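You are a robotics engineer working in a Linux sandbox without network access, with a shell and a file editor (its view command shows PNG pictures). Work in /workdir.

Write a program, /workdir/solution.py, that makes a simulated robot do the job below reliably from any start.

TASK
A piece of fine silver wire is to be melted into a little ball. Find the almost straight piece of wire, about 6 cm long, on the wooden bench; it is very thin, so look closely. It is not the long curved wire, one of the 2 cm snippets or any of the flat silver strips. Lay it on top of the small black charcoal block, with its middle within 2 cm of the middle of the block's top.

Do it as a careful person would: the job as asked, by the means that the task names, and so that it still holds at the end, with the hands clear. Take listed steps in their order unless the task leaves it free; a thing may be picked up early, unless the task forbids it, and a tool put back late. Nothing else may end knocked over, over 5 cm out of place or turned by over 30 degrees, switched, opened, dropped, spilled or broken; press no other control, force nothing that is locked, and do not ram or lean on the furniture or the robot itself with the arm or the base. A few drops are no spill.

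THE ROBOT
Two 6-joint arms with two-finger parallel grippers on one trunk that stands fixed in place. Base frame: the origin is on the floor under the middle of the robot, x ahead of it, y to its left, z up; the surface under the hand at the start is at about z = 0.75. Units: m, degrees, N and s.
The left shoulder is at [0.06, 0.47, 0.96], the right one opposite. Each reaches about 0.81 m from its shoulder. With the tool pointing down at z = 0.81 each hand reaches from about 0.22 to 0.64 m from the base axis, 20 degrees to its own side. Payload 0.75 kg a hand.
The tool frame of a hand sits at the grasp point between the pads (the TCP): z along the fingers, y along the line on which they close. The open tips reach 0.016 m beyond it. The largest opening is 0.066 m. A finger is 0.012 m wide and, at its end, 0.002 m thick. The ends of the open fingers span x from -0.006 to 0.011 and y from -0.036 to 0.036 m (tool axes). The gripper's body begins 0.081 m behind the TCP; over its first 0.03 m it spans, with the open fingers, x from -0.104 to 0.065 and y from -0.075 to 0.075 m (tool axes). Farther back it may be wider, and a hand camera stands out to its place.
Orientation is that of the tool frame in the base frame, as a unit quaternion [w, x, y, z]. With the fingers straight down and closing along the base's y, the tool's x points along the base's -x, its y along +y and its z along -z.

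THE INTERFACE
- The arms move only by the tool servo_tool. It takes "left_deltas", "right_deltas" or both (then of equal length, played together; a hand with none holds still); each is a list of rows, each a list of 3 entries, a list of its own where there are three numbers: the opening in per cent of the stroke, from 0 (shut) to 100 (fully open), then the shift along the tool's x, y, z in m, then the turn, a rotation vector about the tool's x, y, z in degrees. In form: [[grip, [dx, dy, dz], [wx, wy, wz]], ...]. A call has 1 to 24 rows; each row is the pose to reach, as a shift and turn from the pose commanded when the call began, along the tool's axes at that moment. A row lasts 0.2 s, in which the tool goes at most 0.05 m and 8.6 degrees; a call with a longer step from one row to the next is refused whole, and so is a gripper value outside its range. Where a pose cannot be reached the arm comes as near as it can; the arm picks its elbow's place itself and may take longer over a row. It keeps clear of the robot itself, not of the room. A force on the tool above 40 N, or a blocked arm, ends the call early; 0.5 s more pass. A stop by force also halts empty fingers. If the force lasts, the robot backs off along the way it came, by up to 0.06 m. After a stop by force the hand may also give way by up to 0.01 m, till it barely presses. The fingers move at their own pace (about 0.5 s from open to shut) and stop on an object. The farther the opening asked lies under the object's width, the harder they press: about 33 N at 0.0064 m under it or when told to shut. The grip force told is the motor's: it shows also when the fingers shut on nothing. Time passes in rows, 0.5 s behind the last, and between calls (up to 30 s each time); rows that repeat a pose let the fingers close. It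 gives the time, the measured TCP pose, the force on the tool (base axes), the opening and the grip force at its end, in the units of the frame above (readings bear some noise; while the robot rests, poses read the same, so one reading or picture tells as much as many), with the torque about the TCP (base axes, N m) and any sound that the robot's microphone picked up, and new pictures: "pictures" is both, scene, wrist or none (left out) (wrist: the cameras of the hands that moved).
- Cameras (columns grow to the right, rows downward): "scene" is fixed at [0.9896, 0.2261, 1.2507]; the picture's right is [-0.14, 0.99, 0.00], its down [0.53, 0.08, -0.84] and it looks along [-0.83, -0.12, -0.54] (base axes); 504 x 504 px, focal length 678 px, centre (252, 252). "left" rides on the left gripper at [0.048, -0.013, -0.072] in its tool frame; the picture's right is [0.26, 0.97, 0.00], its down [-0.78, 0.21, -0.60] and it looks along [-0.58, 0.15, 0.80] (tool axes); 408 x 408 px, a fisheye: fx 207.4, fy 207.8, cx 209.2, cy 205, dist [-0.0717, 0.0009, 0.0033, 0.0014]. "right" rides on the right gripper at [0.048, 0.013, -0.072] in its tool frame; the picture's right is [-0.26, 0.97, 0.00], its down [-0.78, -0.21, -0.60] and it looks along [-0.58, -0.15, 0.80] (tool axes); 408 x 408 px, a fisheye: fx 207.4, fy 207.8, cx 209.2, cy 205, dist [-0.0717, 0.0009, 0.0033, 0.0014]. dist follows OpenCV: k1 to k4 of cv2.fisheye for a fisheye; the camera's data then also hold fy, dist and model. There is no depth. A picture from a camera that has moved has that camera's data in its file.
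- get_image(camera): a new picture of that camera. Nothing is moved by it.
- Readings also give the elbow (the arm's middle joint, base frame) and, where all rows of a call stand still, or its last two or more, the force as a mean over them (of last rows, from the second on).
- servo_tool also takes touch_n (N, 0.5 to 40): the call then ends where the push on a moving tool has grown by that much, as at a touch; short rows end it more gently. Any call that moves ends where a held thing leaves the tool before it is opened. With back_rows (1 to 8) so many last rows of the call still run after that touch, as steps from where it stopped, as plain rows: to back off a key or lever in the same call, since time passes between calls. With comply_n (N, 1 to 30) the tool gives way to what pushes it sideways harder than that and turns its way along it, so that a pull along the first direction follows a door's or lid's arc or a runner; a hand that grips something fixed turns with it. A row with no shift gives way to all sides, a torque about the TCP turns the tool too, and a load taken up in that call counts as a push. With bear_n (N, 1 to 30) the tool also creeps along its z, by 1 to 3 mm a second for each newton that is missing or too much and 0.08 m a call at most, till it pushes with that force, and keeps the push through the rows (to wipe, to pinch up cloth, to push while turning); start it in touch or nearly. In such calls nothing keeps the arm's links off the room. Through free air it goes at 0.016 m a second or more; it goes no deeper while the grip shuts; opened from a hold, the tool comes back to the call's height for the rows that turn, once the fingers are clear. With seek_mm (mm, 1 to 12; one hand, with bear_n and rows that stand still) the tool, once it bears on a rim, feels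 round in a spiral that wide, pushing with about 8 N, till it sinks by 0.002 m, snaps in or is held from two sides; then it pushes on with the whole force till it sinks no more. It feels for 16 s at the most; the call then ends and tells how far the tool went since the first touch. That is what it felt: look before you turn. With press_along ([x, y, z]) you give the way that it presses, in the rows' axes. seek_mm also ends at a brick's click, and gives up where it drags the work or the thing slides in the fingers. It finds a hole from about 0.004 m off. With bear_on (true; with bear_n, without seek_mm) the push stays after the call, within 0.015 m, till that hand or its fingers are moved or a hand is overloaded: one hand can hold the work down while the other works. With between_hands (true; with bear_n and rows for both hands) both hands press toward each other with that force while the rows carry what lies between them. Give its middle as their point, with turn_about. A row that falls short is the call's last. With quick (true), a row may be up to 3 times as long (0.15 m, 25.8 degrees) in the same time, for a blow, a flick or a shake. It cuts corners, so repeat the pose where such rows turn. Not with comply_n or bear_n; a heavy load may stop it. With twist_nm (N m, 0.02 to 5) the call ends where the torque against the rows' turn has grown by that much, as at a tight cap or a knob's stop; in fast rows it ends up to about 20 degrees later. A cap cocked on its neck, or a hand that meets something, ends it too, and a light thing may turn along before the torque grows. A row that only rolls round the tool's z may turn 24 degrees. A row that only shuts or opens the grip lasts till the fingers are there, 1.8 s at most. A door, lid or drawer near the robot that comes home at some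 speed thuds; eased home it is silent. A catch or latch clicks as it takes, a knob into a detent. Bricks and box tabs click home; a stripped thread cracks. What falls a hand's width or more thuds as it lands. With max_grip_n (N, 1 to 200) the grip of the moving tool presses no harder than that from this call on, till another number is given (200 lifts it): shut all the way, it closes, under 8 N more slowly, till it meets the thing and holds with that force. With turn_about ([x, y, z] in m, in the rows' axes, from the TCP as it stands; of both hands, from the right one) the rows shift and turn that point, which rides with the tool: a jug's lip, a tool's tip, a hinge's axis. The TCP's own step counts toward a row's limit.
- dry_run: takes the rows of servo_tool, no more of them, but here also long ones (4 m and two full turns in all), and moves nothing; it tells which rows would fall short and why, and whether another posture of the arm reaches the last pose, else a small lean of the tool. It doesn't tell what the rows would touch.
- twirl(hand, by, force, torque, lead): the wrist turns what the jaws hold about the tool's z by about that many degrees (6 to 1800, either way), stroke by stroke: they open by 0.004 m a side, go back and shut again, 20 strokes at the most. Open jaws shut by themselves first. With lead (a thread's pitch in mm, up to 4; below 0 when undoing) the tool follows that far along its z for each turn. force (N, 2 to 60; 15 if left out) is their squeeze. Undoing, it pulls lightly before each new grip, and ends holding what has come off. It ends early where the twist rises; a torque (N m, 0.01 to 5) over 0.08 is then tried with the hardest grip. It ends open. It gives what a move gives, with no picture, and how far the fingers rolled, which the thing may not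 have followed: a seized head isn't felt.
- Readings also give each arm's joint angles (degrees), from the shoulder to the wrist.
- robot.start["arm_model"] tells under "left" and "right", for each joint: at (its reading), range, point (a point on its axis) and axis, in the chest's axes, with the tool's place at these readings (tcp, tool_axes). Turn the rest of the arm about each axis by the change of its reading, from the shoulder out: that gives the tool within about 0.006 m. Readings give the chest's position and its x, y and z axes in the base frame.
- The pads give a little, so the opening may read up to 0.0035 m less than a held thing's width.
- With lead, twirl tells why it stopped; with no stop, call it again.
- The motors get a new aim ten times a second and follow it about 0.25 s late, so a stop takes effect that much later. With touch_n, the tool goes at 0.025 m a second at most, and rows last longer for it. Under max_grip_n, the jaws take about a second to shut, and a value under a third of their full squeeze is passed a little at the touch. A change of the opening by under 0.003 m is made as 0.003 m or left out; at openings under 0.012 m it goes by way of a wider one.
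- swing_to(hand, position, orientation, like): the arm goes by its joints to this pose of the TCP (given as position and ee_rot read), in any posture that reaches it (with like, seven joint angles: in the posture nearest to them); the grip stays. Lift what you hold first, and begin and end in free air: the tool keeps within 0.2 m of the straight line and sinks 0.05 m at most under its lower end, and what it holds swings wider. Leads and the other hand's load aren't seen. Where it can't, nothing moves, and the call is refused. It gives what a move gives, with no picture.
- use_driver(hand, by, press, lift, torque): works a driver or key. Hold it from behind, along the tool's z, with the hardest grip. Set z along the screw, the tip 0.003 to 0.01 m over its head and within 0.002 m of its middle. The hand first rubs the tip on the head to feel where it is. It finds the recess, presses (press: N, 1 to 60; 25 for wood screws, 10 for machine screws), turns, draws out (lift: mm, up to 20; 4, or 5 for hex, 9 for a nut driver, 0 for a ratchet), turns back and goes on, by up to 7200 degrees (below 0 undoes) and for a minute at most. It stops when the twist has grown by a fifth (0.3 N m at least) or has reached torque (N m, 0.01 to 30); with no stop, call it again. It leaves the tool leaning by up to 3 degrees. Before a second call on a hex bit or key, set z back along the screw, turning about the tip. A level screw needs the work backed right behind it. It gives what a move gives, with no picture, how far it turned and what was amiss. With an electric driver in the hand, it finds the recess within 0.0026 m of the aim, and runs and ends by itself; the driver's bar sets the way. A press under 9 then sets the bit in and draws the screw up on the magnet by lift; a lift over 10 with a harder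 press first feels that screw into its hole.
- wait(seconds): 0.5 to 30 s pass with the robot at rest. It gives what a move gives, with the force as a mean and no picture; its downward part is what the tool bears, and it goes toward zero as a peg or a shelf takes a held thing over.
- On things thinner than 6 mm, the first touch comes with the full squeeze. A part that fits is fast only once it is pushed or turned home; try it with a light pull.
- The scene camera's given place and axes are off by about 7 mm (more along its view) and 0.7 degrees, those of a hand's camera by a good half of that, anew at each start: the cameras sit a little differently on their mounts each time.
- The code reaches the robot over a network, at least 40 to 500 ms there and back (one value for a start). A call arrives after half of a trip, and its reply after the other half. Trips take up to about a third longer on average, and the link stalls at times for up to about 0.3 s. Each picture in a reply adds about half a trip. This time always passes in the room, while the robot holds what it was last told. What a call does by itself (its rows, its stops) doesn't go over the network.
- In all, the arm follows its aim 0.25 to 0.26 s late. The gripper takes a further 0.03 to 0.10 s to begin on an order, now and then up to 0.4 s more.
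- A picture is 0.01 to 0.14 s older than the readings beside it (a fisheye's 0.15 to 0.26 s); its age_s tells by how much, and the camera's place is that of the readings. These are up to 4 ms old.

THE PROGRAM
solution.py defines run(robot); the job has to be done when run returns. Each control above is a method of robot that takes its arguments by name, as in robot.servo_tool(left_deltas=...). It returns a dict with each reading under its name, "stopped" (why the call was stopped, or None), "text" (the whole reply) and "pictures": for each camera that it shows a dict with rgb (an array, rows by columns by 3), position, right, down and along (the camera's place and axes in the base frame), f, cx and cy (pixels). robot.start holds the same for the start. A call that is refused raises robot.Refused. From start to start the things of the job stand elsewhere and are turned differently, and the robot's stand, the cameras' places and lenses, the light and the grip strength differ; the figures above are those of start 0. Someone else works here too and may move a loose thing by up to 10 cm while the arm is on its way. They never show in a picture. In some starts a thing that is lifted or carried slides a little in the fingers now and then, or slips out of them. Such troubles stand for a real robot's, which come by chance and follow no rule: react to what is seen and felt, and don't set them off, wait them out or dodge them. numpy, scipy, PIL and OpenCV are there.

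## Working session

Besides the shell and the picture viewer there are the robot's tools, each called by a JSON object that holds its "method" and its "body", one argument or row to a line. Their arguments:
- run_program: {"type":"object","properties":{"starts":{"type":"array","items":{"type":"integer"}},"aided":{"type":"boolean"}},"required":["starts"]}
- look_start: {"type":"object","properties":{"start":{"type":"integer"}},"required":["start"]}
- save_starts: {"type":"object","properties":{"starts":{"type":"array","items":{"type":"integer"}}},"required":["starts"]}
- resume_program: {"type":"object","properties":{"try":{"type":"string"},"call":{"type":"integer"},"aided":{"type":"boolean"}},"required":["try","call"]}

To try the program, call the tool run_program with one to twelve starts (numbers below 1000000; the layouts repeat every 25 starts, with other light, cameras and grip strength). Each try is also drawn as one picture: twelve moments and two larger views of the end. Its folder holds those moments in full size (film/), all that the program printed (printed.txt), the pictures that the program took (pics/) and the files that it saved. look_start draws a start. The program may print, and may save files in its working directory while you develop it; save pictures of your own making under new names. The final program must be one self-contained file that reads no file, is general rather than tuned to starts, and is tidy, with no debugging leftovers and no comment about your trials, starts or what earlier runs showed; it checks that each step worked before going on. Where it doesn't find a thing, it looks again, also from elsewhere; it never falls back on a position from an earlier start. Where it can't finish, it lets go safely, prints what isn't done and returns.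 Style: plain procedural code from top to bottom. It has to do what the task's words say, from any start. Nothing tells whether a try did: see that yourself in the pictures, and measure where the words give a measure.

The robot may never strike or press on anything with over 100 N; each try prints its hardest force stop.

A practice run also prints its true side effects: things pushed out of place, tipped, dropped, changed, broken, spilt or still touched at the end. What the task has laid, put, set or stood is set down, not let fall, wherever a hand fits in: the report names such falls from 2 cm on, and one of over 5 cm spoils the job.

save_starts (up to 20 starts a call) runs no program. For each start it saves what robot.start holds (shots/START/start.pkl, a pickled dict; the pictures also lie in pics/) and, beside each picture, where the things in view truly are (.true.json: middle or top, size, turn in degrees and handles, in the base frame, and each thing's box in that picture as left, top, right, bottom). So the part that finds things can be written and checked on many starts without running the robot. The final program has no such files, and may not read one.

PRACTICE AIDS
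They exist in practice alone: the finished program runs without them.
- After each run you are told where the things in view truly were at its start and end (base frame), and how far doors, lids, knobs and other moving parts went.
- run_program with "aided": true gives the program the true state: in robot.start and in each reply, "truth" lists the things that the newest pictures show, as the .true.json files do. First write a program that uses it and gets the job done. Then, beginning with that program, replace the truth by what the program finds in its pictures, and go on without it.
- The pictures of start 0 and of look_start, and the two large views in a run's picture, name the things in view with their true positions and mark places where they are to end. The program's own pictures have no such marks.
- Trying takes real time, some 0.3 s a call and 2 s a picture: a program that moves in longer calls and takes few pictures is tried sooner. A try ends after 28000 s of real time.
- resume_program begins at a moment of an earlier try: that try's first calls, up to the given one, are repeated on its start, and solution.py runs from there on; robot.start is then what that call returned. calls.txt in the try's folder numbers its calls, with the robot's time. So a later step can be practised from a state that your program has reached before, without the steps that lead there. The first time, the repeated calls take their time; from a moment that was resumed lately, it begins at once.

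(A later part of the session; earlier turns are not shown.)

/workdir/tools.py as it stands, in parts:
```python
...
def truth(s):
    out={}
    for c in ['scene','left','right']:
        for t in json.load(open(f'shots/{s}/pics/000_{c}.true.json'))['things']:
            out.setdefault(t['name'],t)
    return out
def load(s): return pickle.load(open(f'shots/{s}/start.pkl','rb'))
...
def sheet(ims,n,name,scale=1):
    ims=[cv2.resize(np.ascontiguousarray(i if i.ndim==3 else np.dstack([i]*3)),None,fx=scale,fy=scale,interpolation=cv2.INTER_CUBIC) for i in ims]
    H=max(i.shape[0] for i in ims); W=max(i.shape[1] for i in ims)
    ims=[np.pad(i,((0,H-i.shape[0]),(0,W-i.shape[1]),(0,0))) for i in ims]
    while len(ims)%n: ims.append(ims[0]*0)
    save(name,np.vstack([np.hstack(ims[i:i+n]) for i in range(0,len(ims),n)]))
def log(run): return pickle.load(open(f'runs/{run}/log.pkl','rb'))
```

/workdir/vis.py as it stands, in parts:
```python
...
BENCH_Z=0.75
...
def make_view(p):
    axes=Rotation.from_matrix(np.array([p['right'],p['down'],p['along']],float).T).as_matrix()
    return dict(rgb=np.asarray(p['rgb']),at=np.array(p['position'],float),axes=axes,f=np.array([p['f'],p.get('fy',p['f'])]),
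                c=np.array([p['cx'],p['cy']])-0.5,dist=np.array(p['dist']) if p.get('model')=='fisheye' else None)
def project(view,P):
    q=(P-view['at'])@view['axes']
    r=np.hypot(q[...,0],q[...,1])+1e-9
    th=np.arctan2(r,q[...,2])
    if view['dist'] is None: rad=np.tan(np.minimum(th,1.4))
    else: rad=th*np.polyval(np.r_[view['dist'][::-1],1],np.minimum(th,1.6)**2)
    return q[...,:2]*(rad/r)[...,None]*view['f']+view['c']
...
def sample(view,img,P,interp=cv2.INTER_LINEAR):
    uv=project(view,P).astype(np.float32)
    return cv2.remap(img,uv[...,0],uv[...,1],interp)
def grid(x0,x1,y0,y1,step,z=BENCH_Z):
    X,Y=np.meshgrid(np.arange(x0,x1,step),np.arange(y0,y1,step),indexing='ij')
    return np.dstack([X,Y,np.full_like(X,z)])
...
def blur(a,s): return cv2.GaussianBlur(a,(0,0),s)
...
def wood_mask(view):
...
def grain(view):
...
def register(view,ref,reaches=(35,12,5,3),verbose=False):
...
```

View /workdir/tmp/a.png

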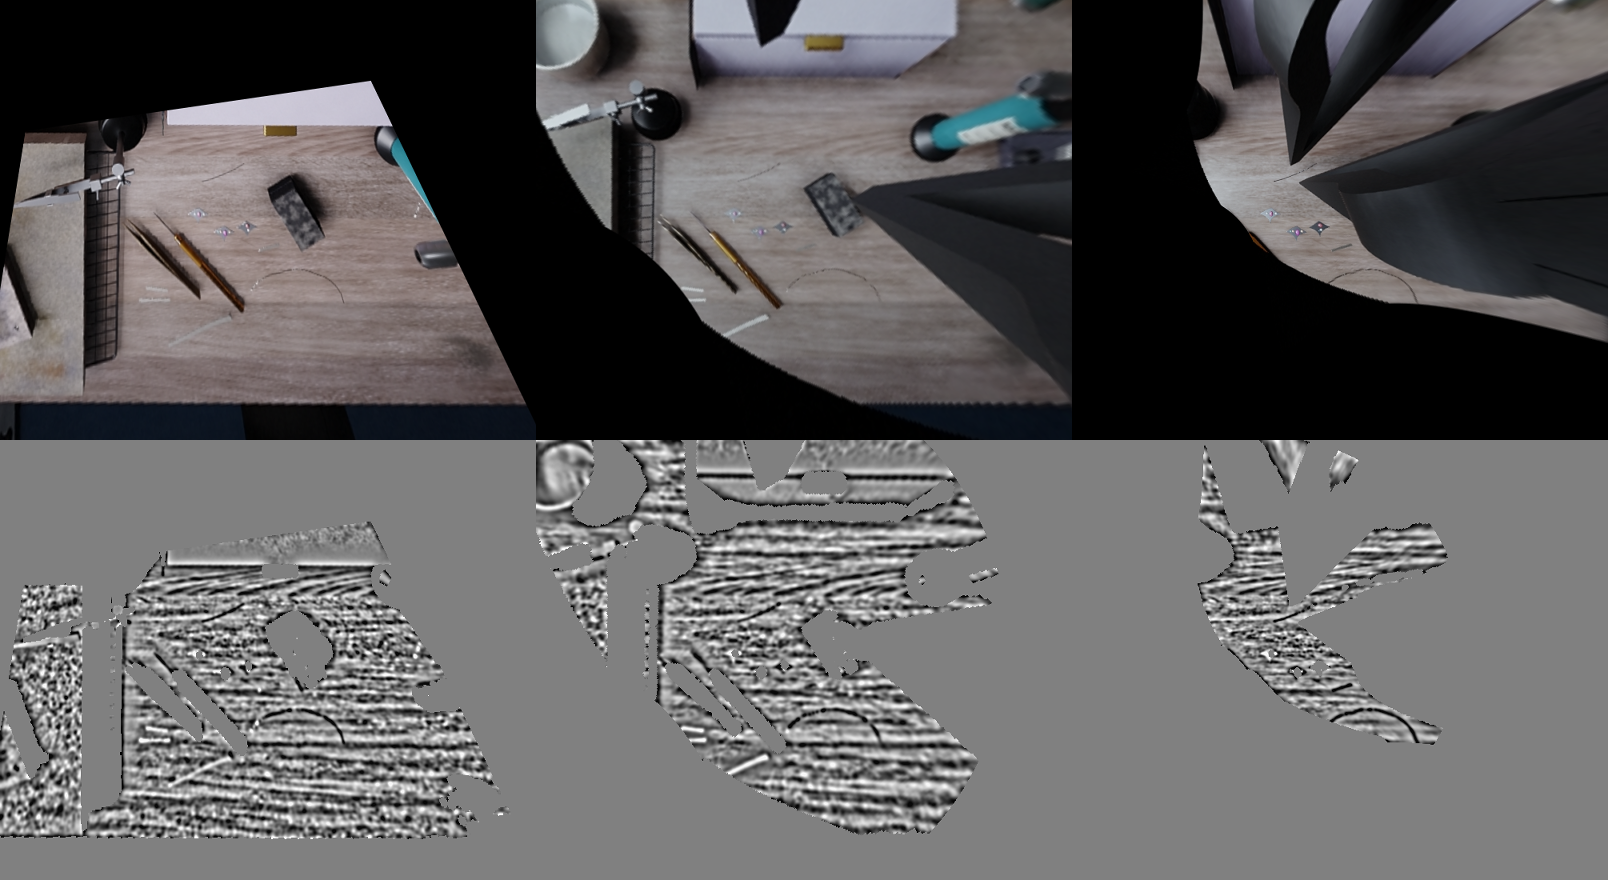

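```bash
cd /workdir; python3 -c "
from tools import log,sheet
from vis import *
L=log('002_start0')
sc=make_view(L[1]['pictures']['scene']); ref=grain(sc)
v=register(make_view(L[4]['pictures']['left']),ref)
v3=register(make_view(L[3]['pictures']['left']),ref)
G=grid(0.51,0.57,0.10,0.19,0.000125)
G2=grid(0.36,0.48,0.0,0.18,0.00025)
a=[sample(x,x['rgb'],g,cv2.INTER_CUBIC)[::-1,::-1] for x,g in ((v,G),(v3,G2))]
a+=[cv2.resize(L[i]['pictures']['left']['rgb'][130:210,150:270],None,fx=6,fy=6,interpolation=cv2.INTER_CUBIC) for i in (7,8)]
a[2:]=[np.clip(255*(x/255.)**0.5,0,255).astype('u1') for x in a[2:]]
sheet(a,2,'tmp/a.png',1)
"
```

```text
(no output)
```

View /workdir/tmp/a.png

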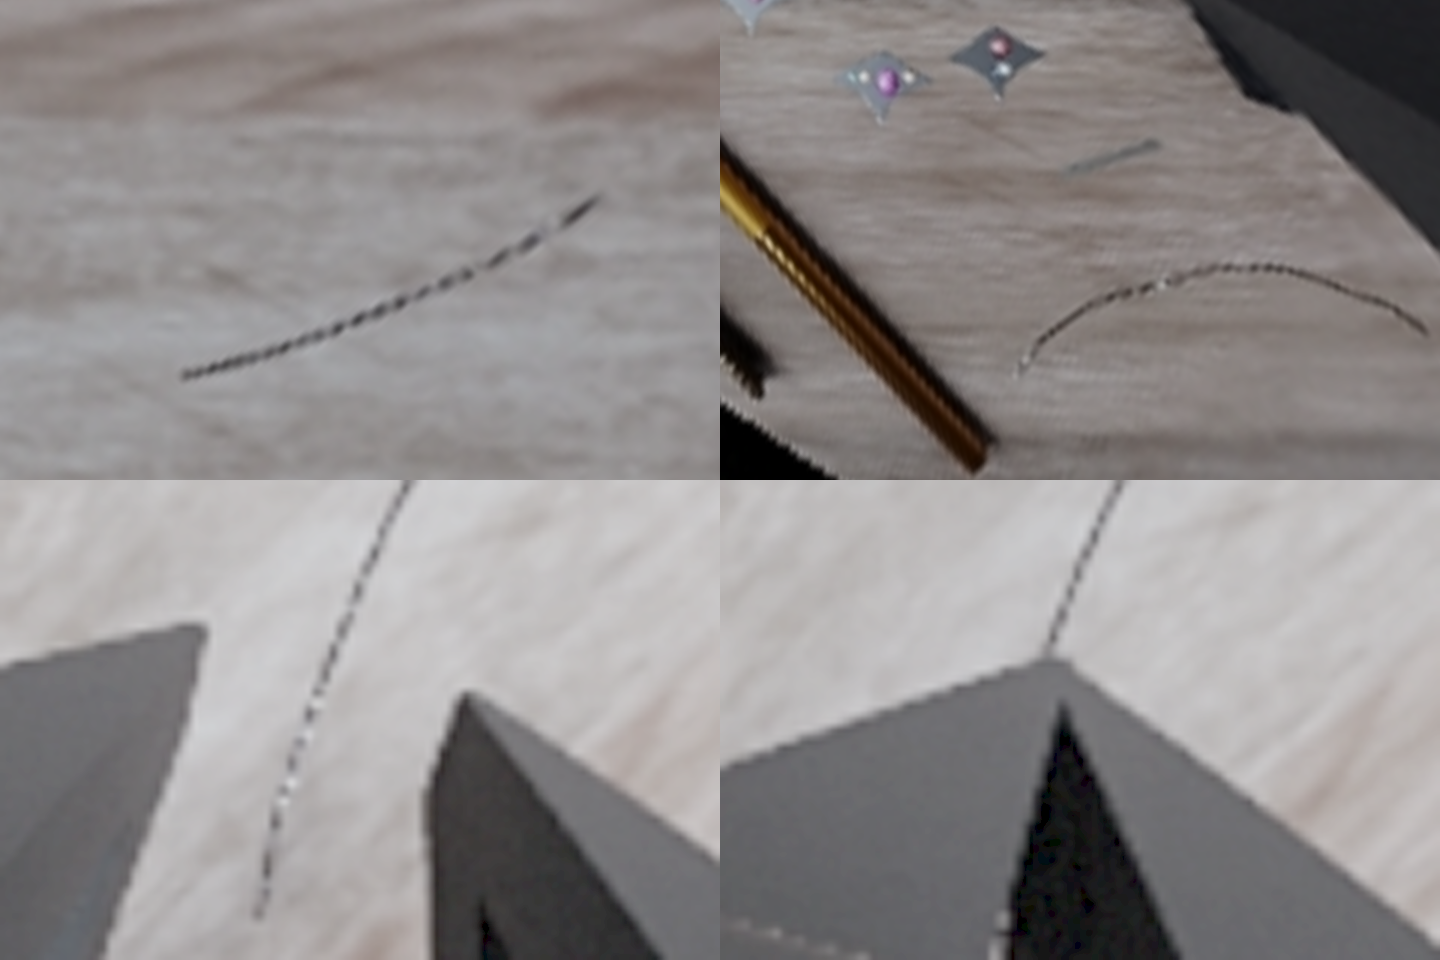

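```bash
cd /workdir; cat >> vis.py <<'E'

WIRE_LENGTH=0.058; WIRE_BOW=0.0024
STEP=0.0005
def unit(deg): return np.array([np.cos(np.radians(deg)),np.sin(np.radians(deg)),0.0])
def line_evidence(view,centre,reach,heading,z=BENCH_Z):
    """rows across, columns along heading"""
    t=np.arange(-reach,reach+STEP/2,STEP)
    P=np.array([centre[0],centre[1],z])+t[:,None,None]*unit(heading+90)+t[None,:,None]*unit(heading)
    return P
def flat_view(view,centre,reach,z=BENCH_Z):
    t=np.arange(-reach,reach+STEP/2,STEP)
    P=np.array([centre[0],centre[1],z])+t[:,None,None]*unit(90)+t[None,:,None]*unit(0)
    lum=np.log(view['rgb'].astype(np.float32).mean(2)+6)
    if 'wood' not in view: view['wood']=wood_mask(view)
    ok=(view['feat'][...,0]>view['wood_colour'][0]-0.7).astype(np.float32)
    return sample(view,lum,P,cv2.INTER_CUBIC),sample(view,ok,P)
def wire_candidates(view,centre,reach,count=5,headings=np.arange(-90,90,2.5),dbg=None):
    L,ok=flat_view(view,centre,reach)
    n=L.shape[0]; mid=(n-1)/2
    pixel=np.linalg.norm(view['at']-[centre[0],centre[1],BENCH_Z])/view['f'][0]
    d=int(np.clip(round(1.7*pixel/STEP),3,5))
    found=[]
    best=np.full((n,n),-9,np.float32)
    for heading in headings:
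        M=cv2.getRotationMatrix2D((mid,mid),float(heading),1)
        l=cv2.warpAffine(L,M,(n,n),flags=cv2.INTER_CUBIC,borderMode=cv2.BORDER_REPLICATE)
        m=cv2.warpAffine(ok,M,(n,n))
        s=cv2.blur(l,(7,1)); a,b=np.roll(s,d,0),np.roll(s,-d,0)
        a2,b2=np.roll(s,d+3,0),np.roll(s,-d-3,0)
        lo=np.minimum(np.minimum(a,b),np.minimum(a2,b2)+0.04); hi=np.maximum(np.maximum(a,b),np.maximum(a2,b2)-0.04)
        e=np.maximum(lo-l,l-hi)
        e=cv2.dilate(e,np.ones((2,5),np.uint8))
        e=np.clip(e/0.2,0,1)*np.roll(m,d+3,0)*np.roll(m,-d-3,0)
        e=cv2.blur(e,(10,1))
        for side in (1,-1):
            def part(u,off=0): 
                return np.roll(e,(-int(round(side*WIRE_BOW*(2*u/WIRE_LENGTH)**2/STEP))+off,-int(round(u/STEP))),(0,1))
            parts=[part(u) for u in (np.arange(12)-5.5)*WIRE_LENGTH/12]
            thirds=[sum(parts[i:i+3])/3 for i in range(0,12,3)]
            on=0.5*sum(thirds)/4+0.5*np.minimum.reduce(thirds)
            beside=(np.roll(on,6,0)+np.roll(on,-6,0)+np.roll(on,9,0)+np.roll(on,-9,0))/4
            beyond=np.maximum(*[cv2.dilate((part(k*0.0335)+part(k*0.0385))/2,np.ones((3,1),np.uint8)) for k in (1,-1)])
            score=on-beside-0.5*np.maximum(beyond-beside,0)
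            for _ in range(3):
                i,j=np.unravel_index(score.argmax(),score.shape)
                p=np.array([centre[0],centre[1],BENCH_Z])+(i-mid)*STEP*unit(heading+90)+(j-mid)*STEP*unit(heading)
                found.append(dict(score=float(score[i,j]),at=p,heading=heading,side=side,on=float(on[i,j]),beyond=float(beyond[i,j])))
                score[max(i-8,0):i+8,max(j-60,0):j+60]=-9
    found.sort(key=lambda w:-w['score']); out=[]
    for w in found:
        if all(abs((w['at']-o['at'])@unit(o['heading']+90))>0.005 or np.linalg.norm(w['at']-o['at'])>0.04 for o in out): out.append(w)
        if len(out)==count: break
    return out
E
python3 -c "
from tools import log,sheet,load,truth
from vis import *
import time
for s in range(15):
    t=time.time()
    v=make_view(load(s)['pictures']['scene'])
    c=wire_candidates(v,[0.45,0.08],0.24,4)
    print(s,truth(s).get('short silver wire',{}).get('centre'),round(time.time()-t,1))
    for w in c: print('    ',np.round(w['at'][:2],3),w['heading'],w['side'],np.round([w['score'],w['on'],w['beyond']],2))
"
```

```text
0 [0.541, 0.146, 0.75] 3.1
     [0.496 0.27 ] 0.0 1 [0.88 0.98 0.11]
     [0.532 0.14 ] -67.5 1 [0.85 1.   0.21]
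     [0.436 0.272] -2.5 -1 [0.77 0.81 0.04]
     [0.45  0.244] 45.0 1 [0.74 0.89 0.25]
1 None 3.3
     [0.465 0.218] 45.0 -1 [0.8  1.   0.25]
     [0.436 0.189] 42.5 -1 [0.79 0.92 0.12]
     [0.43  0.223] 42.5 -1 [0.77 0.85 0.03]
     [0.547 0.277] -2.5 1 [0.74 0.94 0.22]
2 [0.354, 0.12, 0.75] 3.4
     [0.345 0.124] -65.0 1 [0.77 0.87 0.1 ]
     [0.466 0.223] 47.5 -1 [0.74 0.88 0.14]
     [0.388 0.287] 0.0 1 [0.7  0.81 0.15]
     [0.329 0.287] 0.0 1 [0.68 0.75 0.11]
3 [0.345, -0.005, 0.75] 3.2
     [0.527 0.069] -87.5 1 [0.91 1.   0.09]
     [ 0.342 -0.002] -65.0 1 [0.85 0.99 0.12]
     [0.462 0.215] 45.0 -1 [0.65 0.82 0.22]
     [0.453 0.26 ] 40.0 1 [0.63 1.   0.27]
4 None 3.4
     [0.574 0.21 ] 17.5 1 [0.72 0.83 0.11]
     [ 0.615 -0.007] 87.5 -1 [0.7  0.81 0.1 ]
     [ 0.526 -0.067] 52.5 -1 [0.67 0.95 0.15]
     [0.403 0.075] 70.0 1 [0.67 0.99 0.41]
5 None 2.9
     [0.433 0.287] 47.5 -1 [0.8  0.89 0.13]
     [0.438 0.282] 47.5 -1 [0.76 0.84 0.11]
     [0.455 0.259] 47.5 -1 [0.7  0.87 0.2 ]
     [0.398 0.02 ] -65.0 1 [0.66 0.9  0.38]
6 [0.437, 0.131, 0.75] 3.0
     [0.496 0.284] 0.0 1 [0.9  0.96 0.08]
     [0.44  0.131] -65.0 1 [0.87 1.   0.14]
     [0.54  0.286] 0.0 -1 [0.82 0.9  0.1 ]
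     [0.509 0.022] -85.0 1 [0.79 0.98 0.21]
7 [0.337, 0.201, 0.75] 3.6
     [0.341 0.199] -67.5 1 [0.72 0.93 0.31]
     [0.42  0.178] -70.0 -1 [0.7  0.83 0.18]
     [0.417 0.122] 65.0 1 [0.68 0.86 0.24]
     [0.463 0.297] 45.0 1 [0.64 0.75 0.16]
8 [0.518, 0.155, 0.75] 2.9
     [0.532 0.262] 0.0 1 [0.86 0.96 0.14]
     [0.531 0.137] -67.5 1 [0.84 1.   0.21]
     [0.484 0.262] 0.0 1 [0.82 0.87 0.06]
     [0.641 0.131] 85.0 1 [0.73 0.87 0.21]
9 [0.52, 0.035, 0.75] 3.6
     [0.464 0.262] 45.0 -1 [0.72 0.79 0.06]
     [0.401 0.126] -70.0 -1 [0.71 0.9  0.22]
     [0.398 0.065] 62.5 1 [0.68 0.83 0.16]
     [0.508 0.024] -65.0 1 [0.62 0.91 0.33]
10 [0.404, 0.121, 0.75] 3.1
     [0.419 0.118] -65.0 1 [0.68 0.94 0.36]
     [0.43  0.127] -72.5 -1 [0.65 0.8  0.18]
     [0.465 0.237] 47.5 1 [0.65 0.75 0.2 ]
     [0.429 0.079] 70.0 1 [0.62 0.81 0.22]
11 [0.446, 0.06, 0.75] 3.0
     [0.407 0.034] 70.0 1 [0.73 1.   0.3 ]
     [0.536 0.278] 0.0 1 [0.72 0.82 0.11]
     [0.463 0.216] 45.0 -1 [0.68 0.87 0.29]
     [0.438 0.063] -67.5 1 [0.65 0.95 0.41]
12 [0.406, 0.024, 0.751] 2.6
     [0.477 0.268] 47.5 -1 [0.82 0.99 0.23]
     [0.422 0.113] -80.0 -1 [0.79 0.94 0.17]
     [0.408 0.02 ] -65.0 1 [0.78 1.   0.33]
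     [0.483 0.318] -10.0 -1 [0.77 0.84 0.08]
13 [0.422, 0.091, 0.75] 3.3
     [0.504 0.239] 45.0 1 [0.85 0.92 0.14]
     [ 0.617 -0.094] 37.5 1 [0.74 0.77 0.04]
     [0.421 0.087] -67.5 1 [0.7  0.86 0.18]
     [0.466 0.125] -72.5 -1 [0.66 0.82 0.2 ]
14 None 3.4
     [0.468 0.208] 45.0 -1 [0.85 0.98 0.12]
     [ 0.527 -0.099] 35.0 -1 [0.8  0.96 0.02]
     [0.439 0.227] 42.5 1 [0.77 0.91 0.21]
     [0.34  0.274] 0.0 1 [0.75 0.94 0.28]
```

```bash
cd /workdir; cat > solution.py <<'E'
import numpy as np, pickle
from scipy.spatial.transform import Rotation as Rot
LOG=[]; CMD={}
def pose(r,h):
    w,x,y,z=r[h+'_ee_rot']
    return np.array(r[h+'_position'],float), Rot.from_quat([x,y,z,w]).as_matrix()
def frame(yaw,lean=0):
    return Rot.from_euler('z',yaw,degrees=True).as_matrix()@Rot.from_euler('y',-lean,degrees=True).as_matrix()@np.diag([-1.,1,-1])
def show(r,h,tag):
    p,R=CMD[h]; p1,R1=pose(r,h); LOG.append(r); r['cmd']=CMD[h]
    print(tag,np.round(p,4),'err',np.round((p1-p)*1000,1),'deg',np.round(Rot.from_matrix(R1@R.T).as_rotvec(degrees=True),1),r[h+'_contact_force'],r[h+'_joint angles'],(r['stopped'] or '')[:30],r['clock'])
def go(robot,h,p,R,grip,step=0.03,hold=1,n=1,**kw):
    p0,R0=CMD[h]; p=np.array(p,float)
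    d=R0.T@(p-p0); w=Rot.from_matrix(R0.T@R).as_rotvec(degrees=True)
    n=int(max(n,np.ceil(np.linalg.norm(d)/step),np.ceil(np.linalg.norm(w)/7)))
    rows=[[grip,list(d*min(1,(i+1)/n)),list(w*min(1,(i+1)/n))] for i in range(n+hold)]
    r=robot.servo_tool(**{h+'_deltas':rows},**kw)
    CMD[h]=(p,R); show(r,h,'go')
    return r
def run(robot):
    r=robot.start; LOG.append(r)
    for h in ('left','right'): CMD[h]=pose(r,h)
    r=go(robot,'right',[0.3,-0.35,1.05],frame(0),100)
    h='left'; R=frame(-66,25); p=np.array([0.52,0.10,0.86])
    q=Rot.from_matrix(R).as_quat()
    r=robot.swing_to(hand='left',position=list(p),orientation=[q[3],q[0],q[1],q[2]]); CMD[h]=(p,R); show(r,h,'swing')
    for i in range(4): show(robot.wait(seconds=1),h,'wait')
    for ax in (np.array([0.91,0.41,0]),np.array([0.41,-0.91,0]),np.array([0,0,1.])):
        for k in (2,4,6,8,10,14,12,10,8,6,4,2,0): go(robot,h,p+ax*k/1000,R,30)
        for i in range(2): show(robot.wait(seconds=1),h,'wait')
    p=np.array([0.55,0.14,0.79])
    go(robot,h,p,R,30)
    for k in range(16): go(robot,h,p-[0,0,0.003*k],R,30)
    for i in range(3): show(robot.wait(seconds=1),h,'wait')
    for k in range(16)[::-2]: go(robot,h,p-[0,0,0.003*k],R,30)
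    print(robot.dry_run(left_deltas=[[30,[0,0,0.3],[0,0,0]]]))
    pickle.dump(LOG,open('log.pkl','wb'))
E
```

```text
(no output)
```

{"method": "run_program", "body": {
  "starts": [2]
}}

```text
start 2: the program ran to its end; ended at 111 s after 80 calls; force stops 1, the hardest at 40 N; side effects: none; picture: runs/003_start2/film.png
truly, at the start (base frame, m): short silver wire middle [0.354, 0.12, 0.75], turned -90.0 degrees; charcoal block middle [0.488, 0.017, 0.76], turned -32.0 degrees; third hand jaw middle [0.58, 0.339, 0.826], turned to -0.0 degrees (shut 0.0, open 10.0); third hand arm middle [0.59, 0.301, 0.818], turned to 0.0 degrees (shut -25.0, open 50.0); third hand swivel middle [0.61, 0.271, 0.818], turned to 0.0 degrees (shut -80.0, open 80.0); brass tweezers arm middle [0.439, 0.227, 0.755], turned to -0.0 degrees (shut 0.0, open 4.0); brass tweezers middle [0.44, 0.221, 0.755], turned 46.0 degrees; soldering block middle [0.409, 0.456, 0.786], turned -69.0 degrees; short silver offcut middle [0.394, 0.228, 0.75], turned -90.0 degrees; long silver offcut middle [0.38, 0.231, 0.75], turned -90.0 degrees; soldering board middle [0.451, 0.465, 0.771], turned -90.0 degrees; third hand stand middle [0.611, 0.272, 0.781], turned -90.0 degrees; silver star plate middle [0.487, 0.176, 0.75], turned -90.0 degrees; torch igniter button middle [0.585, -0.075, 0.897], slid to -0.0 (shut 0.0, open 0.005); soldering pick middle [0.434, 0.177, 0.754], turned 43.0 degrees; wire rack middle [0.443, 0.476, 0.757], turned -90.0 degrees
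truly, at the end (base frame, m): short silver wire middle [0.354, 0.12, 0.75], turned -90.0 degrees; charcoal block middle [0.488, 0.017, 0.76], turned -32.0 degrees; silver star plate middle [0.487, 0.176, 0.75], turned -90.0 degrees; silver star plate middle [0.47, 0.115, 0.75], turned -90.0 degrees; silver star plate middle [0.464, 0.143, 0.75], turned -90.0 degrees; thin silver offcut middle [0.447, 0.086, 0.75], turned -90.0 degrees; soldering pick middle [0.434, 0.177, 0.754], turned 43.0 degrees; brass tweezers middle [0.44, 0.221, 0.755], turned 46.0 degrees; brass tweezers arm middle [0.439, 0.227, 0.755], turned to -0.0 degrees (shut 0.0, open 4.0); long silver wire middle [0.403, 0.096, 0.75], turned -90.0 degrees; first long silver wire bend middle [0.417, 0.064, 0.75], turned to -0.0 degrees (shut 0.0, open 80.0); third hand stand middle [0.611, 0.272, 0.781], turned -90.0 degrees; third hand swivel middle [0.61, 0.271, 0.818], turned to 0.0 degrees (shut -80.0, open 80.0); second long silver wire bend middle [0.415, 0.029, 0.75], turned to -0.0 degrees (shut 0.0, open 80.0); short silver offcut middle [0.394, 0.228, 0.75], turned -90.0 degrees; third hand arm middle [0.59, 0.301, 0.818], turned to 0.0 degrees (shut -25.0, open 50.0)
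truly, parts that move: third hand jaw turns from 0 (shut) to 10 (open) degrees: -0 at the start, -0 to -0 on the way, -0 at the end; third hand arm turns from -25 (shut) to 50 (open) degrees: 0 at the start, 0 to 0 on the way, 0 at the end; third hand swivel turns from -80 (shut) to 80 (open) degrees: 0 at the start, 0 to 0 on the way, 0 at the end; brass tweezers arm turns from 0 (shut) to 4 (open) degrees: -0 at the start, -0 to -0 on the way, -0 at the end; torch igniter button slides from 0 (shut) to 5 (open) mm: -0 at the start, -0 to -0 on the way, -0 at the end; first long silver wire bend turns from 0 (shut) to 80 (open) degrees: -0 at the start, -0 to -0 on the way, -0 at the end; second long silver wire bend turns from 0 (shut) to 80 (open) degrees: -0 at the start, -0 to -0 on the way, -0 at the end; third long silver wire bend turns from 0 (shut) to 80 (open) degrees: -0 at the start, -0 to -0 on the way, -0 at the end
.6] deg [-0.1  0.2 -0.2] [-14.4, 11.0, 25.1] [28.8, 49.2, 0.0, 72.8, 23.7, 40.2, -53.2]  89.5
go [0.55  0.14  0.754] err [-1.3  1.1 16.5] deg [-0.2  0.5 -0.3] [-2.2, 0.5, 2.2] [28.8, 49.3, 0.0, 72.8, 23.9, 40.4, -53.3] stopped in row 2 (left hand):  90.9
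go [0.55  0.14  0.751] err [-0.6  0.9 20. ] deg [-0.2  0.1 -0.2] [-4.5, 3.5, 2.1] [28.9, 49.2, 0.0, 72.8, 23.8, 40.2, -53.3]  92.2
go [0.55  0.14  0.748] err [ 0.8  0.5 23.4] deg [-0.3 -0.2 -0.2] [-2.1, 1.3, 3.5] [28.9, 49.2, 0.0, 72.8, 23.9, 39.7, -53.4]  93.5
go [0.55  0.14  0.745] err [ 1.5  0.  26.7] deg [-0.5 -0.6 -0.3] [-0.8, 0.1, 5.3] [28.9, 49.3, 0.0, 72.8, 24.1, 39.4, -53.8]  94.7
wait [0.55  0.14  0.745] err [ 1.5  0.2 26. ] deg [-0.5 -0.5 -0.4] [-1.3, 1.0, 4.9] [28.9, 49.3, 0.0, 72.8, 24.1, 39.4, -53.8]  96.6
wait [0.55  0.14  0.745] err [ 1.5  0.2 25.8] deg [-0.5 -0.5 -0.3] [-2.3, 1.2, 5.8] [28.8, 49.3, 0.0, 72.8, 24.1, 39.4, -53.8]  98.5
wait [0.55  0.14  0.745] err [ 1.6  0.2 25.7] deg [-0.5 -0.5 -0.3] [-2.2, 1.1, 6.4] [28.8, 49.3, 0.0, 72.8, 24.1, 39.4, -53.8]  100.3
go [0.55  0.14  0.745] err [ 1.6  0.3 25.7] deg [-0.5 -0.5 -0.3] [-2.2, 1.1, 7.1] [28.8, 49.3, 0.0, 72.8, 24.1, 39.4, -53.8]  101.6
go [0.55  0.14  0.751] err [ 1.5  0.2 19.7] deg [-0.5 -0.6 -0.2] [1.5, -1.1, 0.5] [28.8, 49.3, 0.0, 72.8, 24.1, 39.4, -53.8]  102.8
go [0.55  0.14  0.757] err [ 0.2  0.8 13.6] deg [-0.3  0.   0.1] [0.8, -2.1, -2.4] [28.8, 49.3, 0.0, 72.8, 23.9, 39.9, -53.2]  104.1
go [0.55  0.14  0.763] err [-2.1  2.   7.6] deg [ 0.1  0.7 -0.2] [3.7, -1.9, -5.9] [28.8, 49.2, 0.0, 72.8, 23.5, 40.7, -52.8]  105.3
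go [0.55  0.14  0.769] err [-3.4  3.1  1.7] deg [ 0.4  1.  -0.2] [12.6, -6.7, -8.9] [28.8, 49.1, 0.0, 72.8, 23.1, 41.3, -52.5]  106.6
go [0.55  0.14  0.775] err [-4.1  3.4 -0.1] deg [ 0.6  1.2 -0.4] [15.3, -8.5, -9.7] [28.8, 48.6, 0.0, 72.8, 22.8, 42.0, -52.2]  107.8
go [0.55  0.14  0.781] err [-4.9  3.9 -1.7] deg [ 0.7  1.5 -0.4] [8.5, -4.1, -8.8] [28.8, 48.1, 0.0, 72.8, 22.5, 42.7, -51.8]  109.1
go [0.55  0.14  0.787] err [-4.8  3.7 -1.9] deg [ 0.7  1.4 -0.2] [7.6, -3.9, -9.4] [28.8, 47.5, 0.0, 72.8, 22.2, 43.3, -51.3]  110.3
{'stopped': None, 'text': 'left hand would fall short: row 1 (row 1: joint 2 at its end (1 is at the shoulder); short by 0.162 m and 0.0 degrees; no clear posture reaches the last pose from here)', 'left hand would fall short': 'row 1 (row 1: joint 2 at its end (1 is at the shoulder); short by 0.162 m and 0.0 degrees; no clear posture reaches the last pose from here)', 'pictures': {}}
```

```bash
cd /workdir; cat runs/003*/printed.txt | sed 's/  */ /g' | cut -c1-400
```

```text
go [ 0.3 -0.35 1.05] err [ 0.4 0.6 -1.8] deg [ 0.3 0.1 -0.1] [10.5, 7.3, 4.9] [26.4, -17.0, 0.0, 110.1, 0.4, 86.8, 26.5] 2.9
swing [0.52 0.1 0.86] err [-4.4 4.6 -8.7] deg [0.9 1.4 0.4] [-17.4, 11.5, 1.7] [34.5, 40.1, 0.0, 72.7, 17.0, 48.3, -40.3] 4.8
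wait [0.52 0.1 0.86] err [-3.5 3.6 -8.7] deg [0.7 1.2 0.1] [-10.4, 7.7, 2.0] [34.5, 40.3, 0.0, 72.6, 17.2, 48.1, -40.7] 6.6
wait [0.52 0.1 0.86] err [-3.3 3.3 -8.6] deg [0.7 1. 0.2] [-8.8, 6.8, 1.6] [34.5, 40.3, 0.0, 72.5, 17.2, 48.1, -40.7] 8.4
wait [0.52 0.1 0.86] err [-3.2 3.1 -8.6] deg [0.6 1.1 0.1] [-8.2, 6.7, 2.1] [34.5, 40.3, 0.0, 72.5, 17.2, 48.1, -40.7] 10.2
wait [0.52 0.1 0.86] err [-3.1 2.8 -8.5] deg [0.6 1.1 0.1] [-8.2, 6.3, 2.1] [34.5, 40.3, 0.0, 72.4, 17.2, 48.1, -40.7] 12.1
go [0.5218 0.1008 0.86 ] err [-4.5 1.7 -8. ] deg [0.6 1.1 0.1] [-17.8, 13.4, 0.3] [34.5, 40.4, 0.0, 72.3, 17.2, 48.1, -40.6] 13.3
go [0.5236 0.1016 0.86 ] err [-4.6 1.9 -8.2] deg [0.7 0.9 0.2] [-18.5, 11.4, 1.8] [34.3, 40.6, 0.0, 72.0, 17.2, 48.2, -40.7] 14.6
go [0.5255 0.1025 0.86 ] err [-4.9 0.7 -8.4] deg [0.6 1. 0.2] [-19.9, 12.0, 0.1] [34.2, 40.8, 0.0, 71.5, 17.2, 48.6, -40.7] 15.9
go [0.5273 0.1033 0.86 ] err [-4.1 2.1 -7.8] deg [0.7 0.9 0.2] [-20.6, 12.1, 1.4] [33.9, 41.0, 0.0, 71.0, 17.2, 48.9, -41.0] 17.2
go [0.5291 0.1041 0.86 ] err [-4.4 2.1 -8.3] deg [0.8 0.9 0.2] [-18.2, 11.2, 0.9] [33.7, 41.2, 0.0, 70.8, 17.2, 49.0, -41.2] 18.4
go [0.5327 0.1057 0.86 ] err [-4.4 2.1 -7.8] deg [0.7 0.9 0.2] [-19.9, 12.4, 0.0] [33.3, 41.6, 0.0, 69.9, 17.2, 49.5, -41.5] 19.7
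go [0.5309 0.1049 0.86 ] err [-2.4 2.9 -7.7] deg [0.7 0.9 0.2] [-4.5, 3.0, 3.1] [33.3, 41.6, 0.0, 69.9, 17.2, 49.5, -41.5] 20.9
go [0.5291 0.1041 0.86 ] err [-1.4 3.3 -7.7] deg [ 0.7 0.9 -0. ] [1.3, -0.2, 3.1] [33.4, 41.6, 0.0, 69.9, 17.3, 49.5, -41.6] 22.2
go [0.5273 0.1033 0.86 ] err [ -1.2 3.3 -10.1] deg [ 0.8 1. -0. ] [6.3, -2.1, 2.5] [33.6, 41.6, 0.0, 70.4, 17.3, 49.1, -41.6] 23.4
go [0.5255 0.1025 0.86 ] err [ -1.3 3.4 -11.5] deg [ 0.8 1.1 -0.1] [9.7, -6.7, 2.5] [33.7, 41.6, 0.0, 70.6, 17.3, 49.0, -41.4] 24.7
go [0.5236 0.1016 0.86 ] err [ -1.4 2.6 -12.5] deg [0.7 1.2 0.1] [10.6, -6.5, 2.7] [34.0, 41.6, 0.0, 70.9, 17.3, 48.8, -41.2] 25.9
go [0.5218 0.1008 0.86 ] err [ -1.2 3.3 -14.1] deg [ 0.9 1.4 -0. ] [11.4, -7.5, 1.5] [34.1, 41.6, 0.0, 71.2, 17.3, 48.6, -41.1] 27.2
go [0.52 0.1 0.86] err [ -1.4 3. -15.8] deg [1. 1.5 0.1] [12.7, -8.0, 0.8] [34.3, 41.5, 0.0, 71.6, 17.3, 48.4, -40.9] 28.4
wait [0.52 0.1 0.86] err [ -1.7 3.1 -16.1] deg [1. 1.5 0.1] [10.7, -6.2, -0.3] [34.3, 41.5, 0.0, 71.6, 17.3, 48.4, -40.9] 30.3
wait [0.52 0.1 0.86] err [ -2. 3.3 -16.3] deg [1. 1.7 0.1] [9.8, -5.8, 0.1] [34.4, 41.5, 0.0, 71.7, 17.3, 48.4, -40.9] 32.1
go [0.5208 0.0982 0.86 ] err [ -3.3 4.6 -16.3] deg [1.1 1.6 0.1] [-1.9, 2.1, -1.2] [34.5, 41.5, 0.0, 71.7, 17.2, 48.3, -40.6] 33.4
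go [0.5216 0.0964 0.86 ] err [ -3.4 4.5 -14.4] deg [0.9 1.4 0.1] [-14.4, 9.9, -2.7] [34.6, 41.5, 0.0, 71.4, 17.1, 48.4, -40.4] 34.6
go [0.5225 0.0945 0.86 ] err [ -3.1 4.4 -11.1] deg [0.8 1.1 0.1] [-16.1, 12.1, -0.9] [34.7, 41.5, 0.0, 70.7, 16.9, 48.8, -40.2] 35.9
go [0.5233 0.0927 0.86 ] err [-2.8 4. -8. ] deg [0.6 0.8 0.1] [-19.8, 14.6, 0.7] [34.8, 41.6, 0.0, 70.1, 16.8, 48.9, -39.9] 37.2
go [0.5241 0.0909 0.86 ] err [-2.6 3.6 -8.7] deg [0.6 1. 0.1] [-18.9, 14.2, 0.0] [35.0, 42.1, 0.0, 69.3, 16.7, 49.2, -39.6] 38.4
go [0.5257 0.0873 0.86 ] err [-3.3 3.8 -8.3] deg [0.6 0.8 0.1] [-19.3, 14.4, 0.3] [35.2, 42.6, 0.0, 68.2, 16.4, 49.7, -39.1] 39.6
go [0.5249 0.0891 0.86 ] err [-2.4 1.9 -8.3] deg [0.6 0.8 0.1] [-4.5, 2.0, 3.3] [35.2, 42.6, 0.0, 68.2, 16.4, 49.7, -39.1] 40.9
go [0.5241 0.0909 0.86 ] err [-2.3 0.8 -9.6] deg [0.8 1. 0.1] [8.8, -5.9, 4.0] [35.2, 42.6, 0.0, 68.4, 16.4, 49.7, -39.1] 42.1
go [0.5233 0.0927 0.86 ] err [ -3.1 0.6 -12.6] deg [1. 1.2 0.1] [10.0, -6.3, 1.8] [35.1, 42.6, 0.0, 69.0, 16.5, 49.5, -39.4] 43.4
go [0.5225 0.0945 0.86 ] err [ -4.6 0.9 -17.2] deg [ 1.1 1.6 -0. ] [13.2, -9.4, 0.9] [35.1, 42.6, 0.0, 69.9, 16.6, 49.0, -39.7] 44.6
go [0.5216 0.0964 0.86 ] err [ -4.3 1.3 -19.8] deg [ 1.3 1.8 -0. ] [13.9, -11.0, -0.7] [34.9, 42.5, 0.0, 70.4, 16.8, 48.8, -39.9] 45.9
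go [0.5208 0.0982 0.86 ] err [ -4.5 1.2 -22.6] deg [1.4 2.1 0.1] [15.4, -12.5, -1.7] [34.8, 42.5, 0.0, 70.9, 16.9, 48.5, -40.1] 47.2
go [0.52 0.1 0.86] err [ -4.9 2. -25.7] deg [1.7 2.2 0.1] [18.2, -13.7, -2.6] [34.7, 42.5, 0.0, 71.6, 17.0, 48.3, -40.4] 48.5
wait [0.52 0.1 0.86] err [ -5. 2.3 -25.6] deg [1.6 2.3 0.1] [17.3, -11.8, -2.3] [34.7, 42.4, 0.0, 71.7, 17.0, 48.3, -40.4] 50.3
wait [0.52 0.1 0.86] err [ -5. 2.5 -25.5] deg [1.6 2.3 0.1] [15.0, -11.2, -2.8] [34.7, 42.4, 0.0, 71.7, 17.0, 48.3, -40.4] 52.2
go [0.52 0.1 0.862] err [ -5. 2.5 -27.2] deg [1.6 2.3 0.1] [13.3, -9.5, -3.8] [34.6, 42.3, 0.0, 71.8, 17.0, 48.2, -40.4] 53.4
go [0.52 0.1 0.864] err [ -5.2 2.7 -29. ] deg [1.6 2.3 0.1] [11.3, -7.9, -7.6] [34.6, 42.3, 0.0, 71.8, 17.0, 48.3, -40.4] 54.7
go [0.52 0.1 0.866] err [ -6.3 3.2 -30.9] deg [ 1.8 2.6 -0.1] [4.0, -4.3, -7.9] [34.6, 42.3, 0.0, 71.8, 17.0, 48.7, -40.4] 56.0
go [0.52 0.1 0.868] err [ -6.2 3.3 -32.4] deg [ 1.8 2.6 -0.1] [9.2, -7.4, -7.4] [34.6, 42.2, 0.0, 71.8, 17.0, 48.8, -40.4] 57.3
go [0.52 0.1 0.87] err [ -6.8 3.7 -33.2] deg [1.9 2.8 0.1] [6.0, -5.7, -8.9] [34.6, 42.1, 0.0, 71.7, 16.9, 49.1, -40.3] 58.5
go [0.52 0.1 0.874] err [ -7.8 4.4 -34.2] deg [ 2. 2.9 -0. ] [-0.3, -0.6, -9.0] [34.6, 41.7, 0.0, 71.7, 16.8, 49.7, -40.1] 60.0
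go [0.52 0.1 0.872] err [ -7.5 4. -31.4] deg [ 2. 2.8 -0. ] [3.4, -3.2, -6.7] [34.6, 41.7, 0.0, 71.6, 16.8, 49.8, -40.1] 61.3
go [0.52 0.1 0.87] err [ -6.6 3.9 -28.7] deg [ 1.8 2.5 -0. ] [7.8, -6.5, -4.8] [34.6, 41.6, 0.0, 71.6, 16.8, 49.5, -40.1] 62.5
go [0.52 0.1 0.868] err [ -6.2 3.7 -26.2] deg [ 1.8 2.5 -0. ] [5.6, -2.9, -3.7] [34.6, 41.6, 0.0, 71.6, 16.8, 49.5, -40.1] 63.8
go [0.52 0.1 0.866] err [ -5.1 3.1 -23.3] deg [1.5 2.2 0. ] [14.6, -10.1, -1.1] [34.6, 41.6, 0.0, 71.6, 16.9, 49.0, -40.2] 65.0
go [0.52 0.1 0.864] err [ -4.2 2.4 -21. ] deg [1.3 1.9 0.2] [14.6, -10.7, -0.5] [34.6, 41.5, 0.0, 71.7, 16.9, 48.7, -40.3] 66.3
go [0.52 0.1 0.862] err [ -4.2 2.4 -19. ] deg [1.3 1.9 0.1] [9.3, -6.9, -0.9] [34.6, 41.5, 0.0, 71.7, 16.9, 48.6, -40.3] 67.6
go [0.52 0.1 0.86] err [ -3.3 2.2 -17.1] deg [1.1 1.6 0.1] [11.4, -8.0, 0.1] [34.6, 41.5, 0.0, 71.8, 17.0, 48.2, -40.4] 68.8
wait [0.52 0.1 0.86] err [ -3.5 2.4 -17.3] deg [1.1 1.6 0.1] [9.6, -7.2, 1.0] [34.6, 41.5, 0.0, 71.9, 17.0, 48.2, -40.4] 70.7
wait [0.52 0.1 0.86] err [ -3.7 2.5 -17.4] deg [1.1 1.6 0.1] [8.3, -5.0, -1.0] [34.6, 41.4, 0.0, 72.0, 17.0, 48.2, -40.4] 72.6
go [0.55 0.14 0.79] err [-2.2 -0.3 -3. ] deg [0.3 0.6 0.1] [4.4, -1.7, 5.8] [29.2, 47.5, 0.0, 72.4, 22.0, 42.4, -50.8] 74.2
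go [0.55 0.14 0.79] err [-2.8 0.1 -3.7] deg [ 0.4 0.6 -0. ] [3.1, -2.4, 5.3] [29.2, 47.6, 0.0, 72.5, 22.0, 42.4, -50.8] 75.5
go [0.55 0.14 0.787] err [-3.1 0.4 -4.9] deg [0.5 0.8 0.1] [-1.6, 1.0, 5.3] [29.2, 48.0, 0.0, 72.5, 22.1, 42.1, -51.0] 76.9
go [0.55 0.14 0.784] err [-2.8 0.2 -4.9] deg [ 0.5 0.7 -0.1] [-1.2, 0.3, 5.5] [29.2, 48.3, 0.0, 72.5, 22.3, 41.8, -51.2] 78.2
go [0.55 0.14 0.781] err [-1.8 1. -3.6] deg [0.4 0.4 0.1] [4.6, -3.4, 5.5] [29.1, 48.5, 0.0, 72.6, 22.5, 41.3, -51.6] 79.4
go [0.55 0.14 0.778] err [-2.3 1.2 -3.6] deg [ 0.3 0.5 -0. ] [1.1, -1.3, 5.6] [29.1, 48.8, 0.0, 72.6, 22.6, 41.1, -51.8] 80.7
go [0.55 0.14 0.775] err [-2.6 1.5 -4.3] deg [ 0.5 0.7 -0.1] [-2.9, 1.6, 7.1] [29.0, 49.2, 0.0, 72.7, 22.7, 40.9, -52.0] 82.0
go [0.55 0.14 0.772] err [-2.2 1.5 -1.3] deg [ 0.3 0.7 -0.1] [-3.6, 2.5, 10.1] [29.0, 49.2, 0.0, 72.7, 22.9, 40.8, -52.1] 83.2
go [0.55 0.14 0.769] err [-2.1 1.5 1.6] deg [0.2 0.6 0. ] [-10.1, 7.0, 14.7] [29.0, 49.2, 0.0, 72.7, 23.0, 40.7, -52.3] 84.5
go [0.55 0.14 0.766] err [-1.7 1.4 4.6] deg [ 0.1 0.4 -0.1] [-1.3, 2.2, 15.0] [28.9, 49.2, 0.0, 72.7, 23.3, 40.6, -52.6] 85.8
go [0.55 0.14 0.763] err [-1.3 1.5 7.7] deg [ 0. 0.5 -0.1] [-3.8, 4.7, 19.3] [28.9, 49.2, 0.0, 72.7, 23.4, 40.4, -52.8] 87.0
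go [0.55 0.14 0.76] err [-1.1 1.5 10.6] deg [ 0.1 0.3 -0.1] [-9.7, 7.3, 22.1] [28.9, 49.2, 0.0, 72.8, 23.6, 40.3, -53.0] 88.3
go [0.55 0.14 0.757] err [-0.9 1.4 13.6] deg [-0.1 0.2 -0.2] [-14.4, 11.0, 25.1] [28.8, 49.2, 0.0, 72.8, 23.7, 40.2, -53.2] 89.5
go [0.55 0.14 0.754] err [-1.3 1.1 16.5] deg [-0.2 0.5 -0.3] [-2.2, 0.5, 2.2] [28.8, 49.3, 0.0, 72.8, 23.9, 40.4, -53.3] stopped in row 2 (left hand): 90.9
go [0.55 0.14 0.751] err [-0.6 0.9 20. ] deg [-0.2 0.1 -0.2] [-4.5, 3.5, 2.1] [28.9, 49.2, 0.0, 72.8, 23.8, 40.2, -53.3] 92.2
go [0.55 0.14 0.748] err [ 0.8 0.5 23.4] deg [-0.3 -0.2 -0.2] [-2.1, 1.3, 3.5] [28.9, 49.2, 0.0, 72.8, 23.9, 39.7, -53.4] 93.5
go [0.55 0.14 0.745] err [ 1.5 0. 26.7] deg [-0.5 -0.6 -0.3] [-0.8, 0.1, 5.3] [28.9, 49.3, 0.0, 72.8, 24.1, 39.4, -53.8] 94.7
wait [0.55 0.14 0.745] err [ 1.5 0.2 26. ] deg [-0.5 -0.5 -0.4] [-1.3, 1.0, 4.9] [28.9, 49.3, 0.0, 72.8, 24.1, 39.4, -53.8] 96.6
wait [0.55 0.14 0.745] err [ 1.5 0.2 25.8] deg [-0.5 -0.5 -0.3] [-2.3, 1.2, 5.8] [28.8, 49.3, 0.0, 72.8, 24.1, 39.4, -53.8] 98.5
wait [0.55 0.14 0.745] err [ 1.6 0.2 25.7] deg [-0.5 -0.5 -0.3] [-2.2, 1.1, 6.4] [28.8, 49.3, 0.0, 72.8, 24.1, 39.4, -53.8] 100.3
go [0.55 0.14 0.745] err [ 1.6 0.3 25.7] deg [-0.5 -0.5 -0.3] [-2.2, 1.1, 7.1] [28.8, 49.3, 0.0, 72.8, 24.1, 39.4, -53.8] 101.6
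go [0.55 0.14 0.751] err [ 1.5 0.2 19.7] deg [-0.5 -0.6 -0.2] [1.5, -1.1, 0.5] [28.8, 49.3, 0.0, 72.8, 24.1, 39.4, -53.8] 102.8
go [0.55 0.14 0.757] err [ 0.2 0.8 13.6] deg [-0.3 0. 0.1] [0.8, -2.1, -2.4] [28.8, 49.3, 0.0, 72.8, 23.9, 39.9, -53.2] 104.1
go [0.55 0.14 0.763] err [-2.1 2. 7.6] deg [ 0.1 0.7 -0.2] [3.7, -1.9, -5.9] [28.8, 49.2, 0.0, 72.8, 23.5, 40.7, -52.8] 105.3
go [0.55 0.14 0.769] err [-3.4 3.1 1.7] deg [ 0.4 1. -0.2] [12.6, -6.7, -8.9] [28.8, 49.1, 0.0, 72.8, 23.1, 41.3, -52.5] 106.6
go [0.55 0.14 0.775] err [-4.1 3.4 -0.1] deg [ 0.6 1.2 -0.4] [15.3, -8.5, -9.7] [28.8, 48.6, 0.0, 72.8, 22.8, 42.0, -52.2] 107.8
go [0.55 0.14 0.781] err [-4.9 3.9 -1.7] deg [ 0.7 1.5 -0.4] [8.5, -4.1, -8.8] [28.8, 48.1, 0.0, 72.8, 22.5, 42.7, -51.8] 109.1
go [0.55 0.14 0.787] err [-4.8 3.7 -1.9] deg [ 0.7 1.4 -0.2] [7.6, -3.9, -9.4] [28.8, 47.5, 0.0, 72.8, 22.2, 43.3, -51.3] 110.3
{'stopped': None, 'text': 'left hand would fall short: row 1 (row 1: joint 2 at its end (1 is at the shoulder); short by 0.162 m and 0.0 degrees; no clear posture reaches the last pose from here)', 'left hand would fall short': 'row 1 (row 1: joint 2 at its end (1 is at the shoulder); short by 0.162 m and 0.0 degrees; no clear posture reaches the last pose from here)', 'pictures': {}}
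```

```bash
cd /workdir; cat > t_tips.py <<'E'
from tools import log,sheet,load
from vis import *
def pose(r,h):
    w,x,y,z=r[h+'_ee_rot']
    return np.array(r[h+'_position'],float), Rotation.from_quat([x,y,z,w]).as_matrix()
ims=[]
for s in range(15):
    r=load(s); v=make_view(r['pictures']['left']); p,R=pose(r,'left')
    v['at']=R.T@(v['at']-p); v['axes']=R.T@v['axes']
    print(s,np.round(v['at'],4),np.round(v['axes'][:,2],3),v['f'],v['c'],v['dist'])
    row=[]
    for k in (-1,1):
        uv=project(v,np.array([0.006,k*0.033,0.016])); c=np.round(uv).astype(int)
        a=cv2.resize(v['rgb'][c[1]-22:c[1]+23,c[0]-22:c[0]+23],None,fx=4,fy=4,interpolation=cv2.INTER_CUBIC)
        a=(255*(a/255.)**.6).astype('u1')
        cv2.circle(a,(90,90),2,(255,0,0),-1); ims.append(a)
sheet(ims,8,'tmp/a.png')
E
python3 t_tips.py
```

```text
0 [ 0.0478 -0.0115 -0.0729] [-0.577  0.151  0.803] [207.4 207.8] [208.7 204.5] [-0.0717  0.0009  0.0033  0.0014]
1 [ 0.0495 -0.0129 -0.0731] [-0.577  0.153  0.802] [207.4 207.8] [208.7 204.5] [-0.0717  0.0009  0.0033  0.0014]
2 [ 0.0469 -0.0125 -0.0729] [-0.576  0.153  0.803] [207.4 207.8] [208.7 204.5] [-0.0717  0.0009  0.0033  0.0014]
3 [ 0.0485 -0.0115 -0.073 ] [-0.575  0.154  0.804] [207.4 207.8] [208.7 204.5] [-0.0717  0.0009  0.0033  0.0014]
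4 [ 0.0488 -0.0139 -0.0725] [-0.577  0.153  0.803] [207.4 207.8] [208.7 204.5] [-0.0717  0.0009  0.0033  0.0014]
5 [ 0.048 -0.014 -0.073] [-0.576  0.153  0.803] [207.4 207.8] [208.7 204.5] [-0.0717  0.0009  0.0033  0.0014]
6 [ 0.0492 -0.0116 -0.0731] [-0.575  0.153  0.804] [207.4 207.8] [208.7 204.5] [-0.0717  0.0009  0.0033  0.0014]
7 [ 0.0491 -0.0136 -0.0731] [-0.575  0.152  0.804] [207.4 207.8] [208.7 204.5] [-0.0717  0.0009  0.0033  0.0014]
8 [ 0.0494 -0.0137 -0.073 ] [-0.575  0.153  0.803] [207.4 207.8] [208.7 204.5] [-0.0717  0.0009  0.0033  0.0014]
9 [ 0.0474 -0.0136 -0.0728] [-0.578  0.152  0.802] [207.4 207.8] [208.7 204.5] [-0.0717  0.0009  0.0033  0.0014]
10 [ 0.0494 -0.0133 -0.0732] [-0.577  0.153  0.803] [207.4 207.8] [208.7 204.5] [-0.0717  0.0009  0.0033  0.0014]
11 [ 0.0473 -0.0138 -0.0728] [-0.576  0.153  0.803] [207.4 207.8] [208.7 204.5] [-0.0717  0.0009  0.0033  0.0014]
12 [ 0.0494 -0.0134 -0.073 ] [-0.575  0.151  0.804] [207.4 207.8] [208.7 204.5] [-0.0717  0.0009  0.0033  0.0014]
13 [ 0.0468 -0.0123 -0.0729] [-0.575  0.153  0.803] [207.4 207.8] [208.7 204.5] [-0.0717  0.0009  0.0033  0.0014]
14 [ 0.0469 -0.0131 -0.0732] [-0.577  0.152  0.803] [207.4 207.8] [208.7 204.5] [-0.0717  0.0009  0.0033  0.0014]
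```

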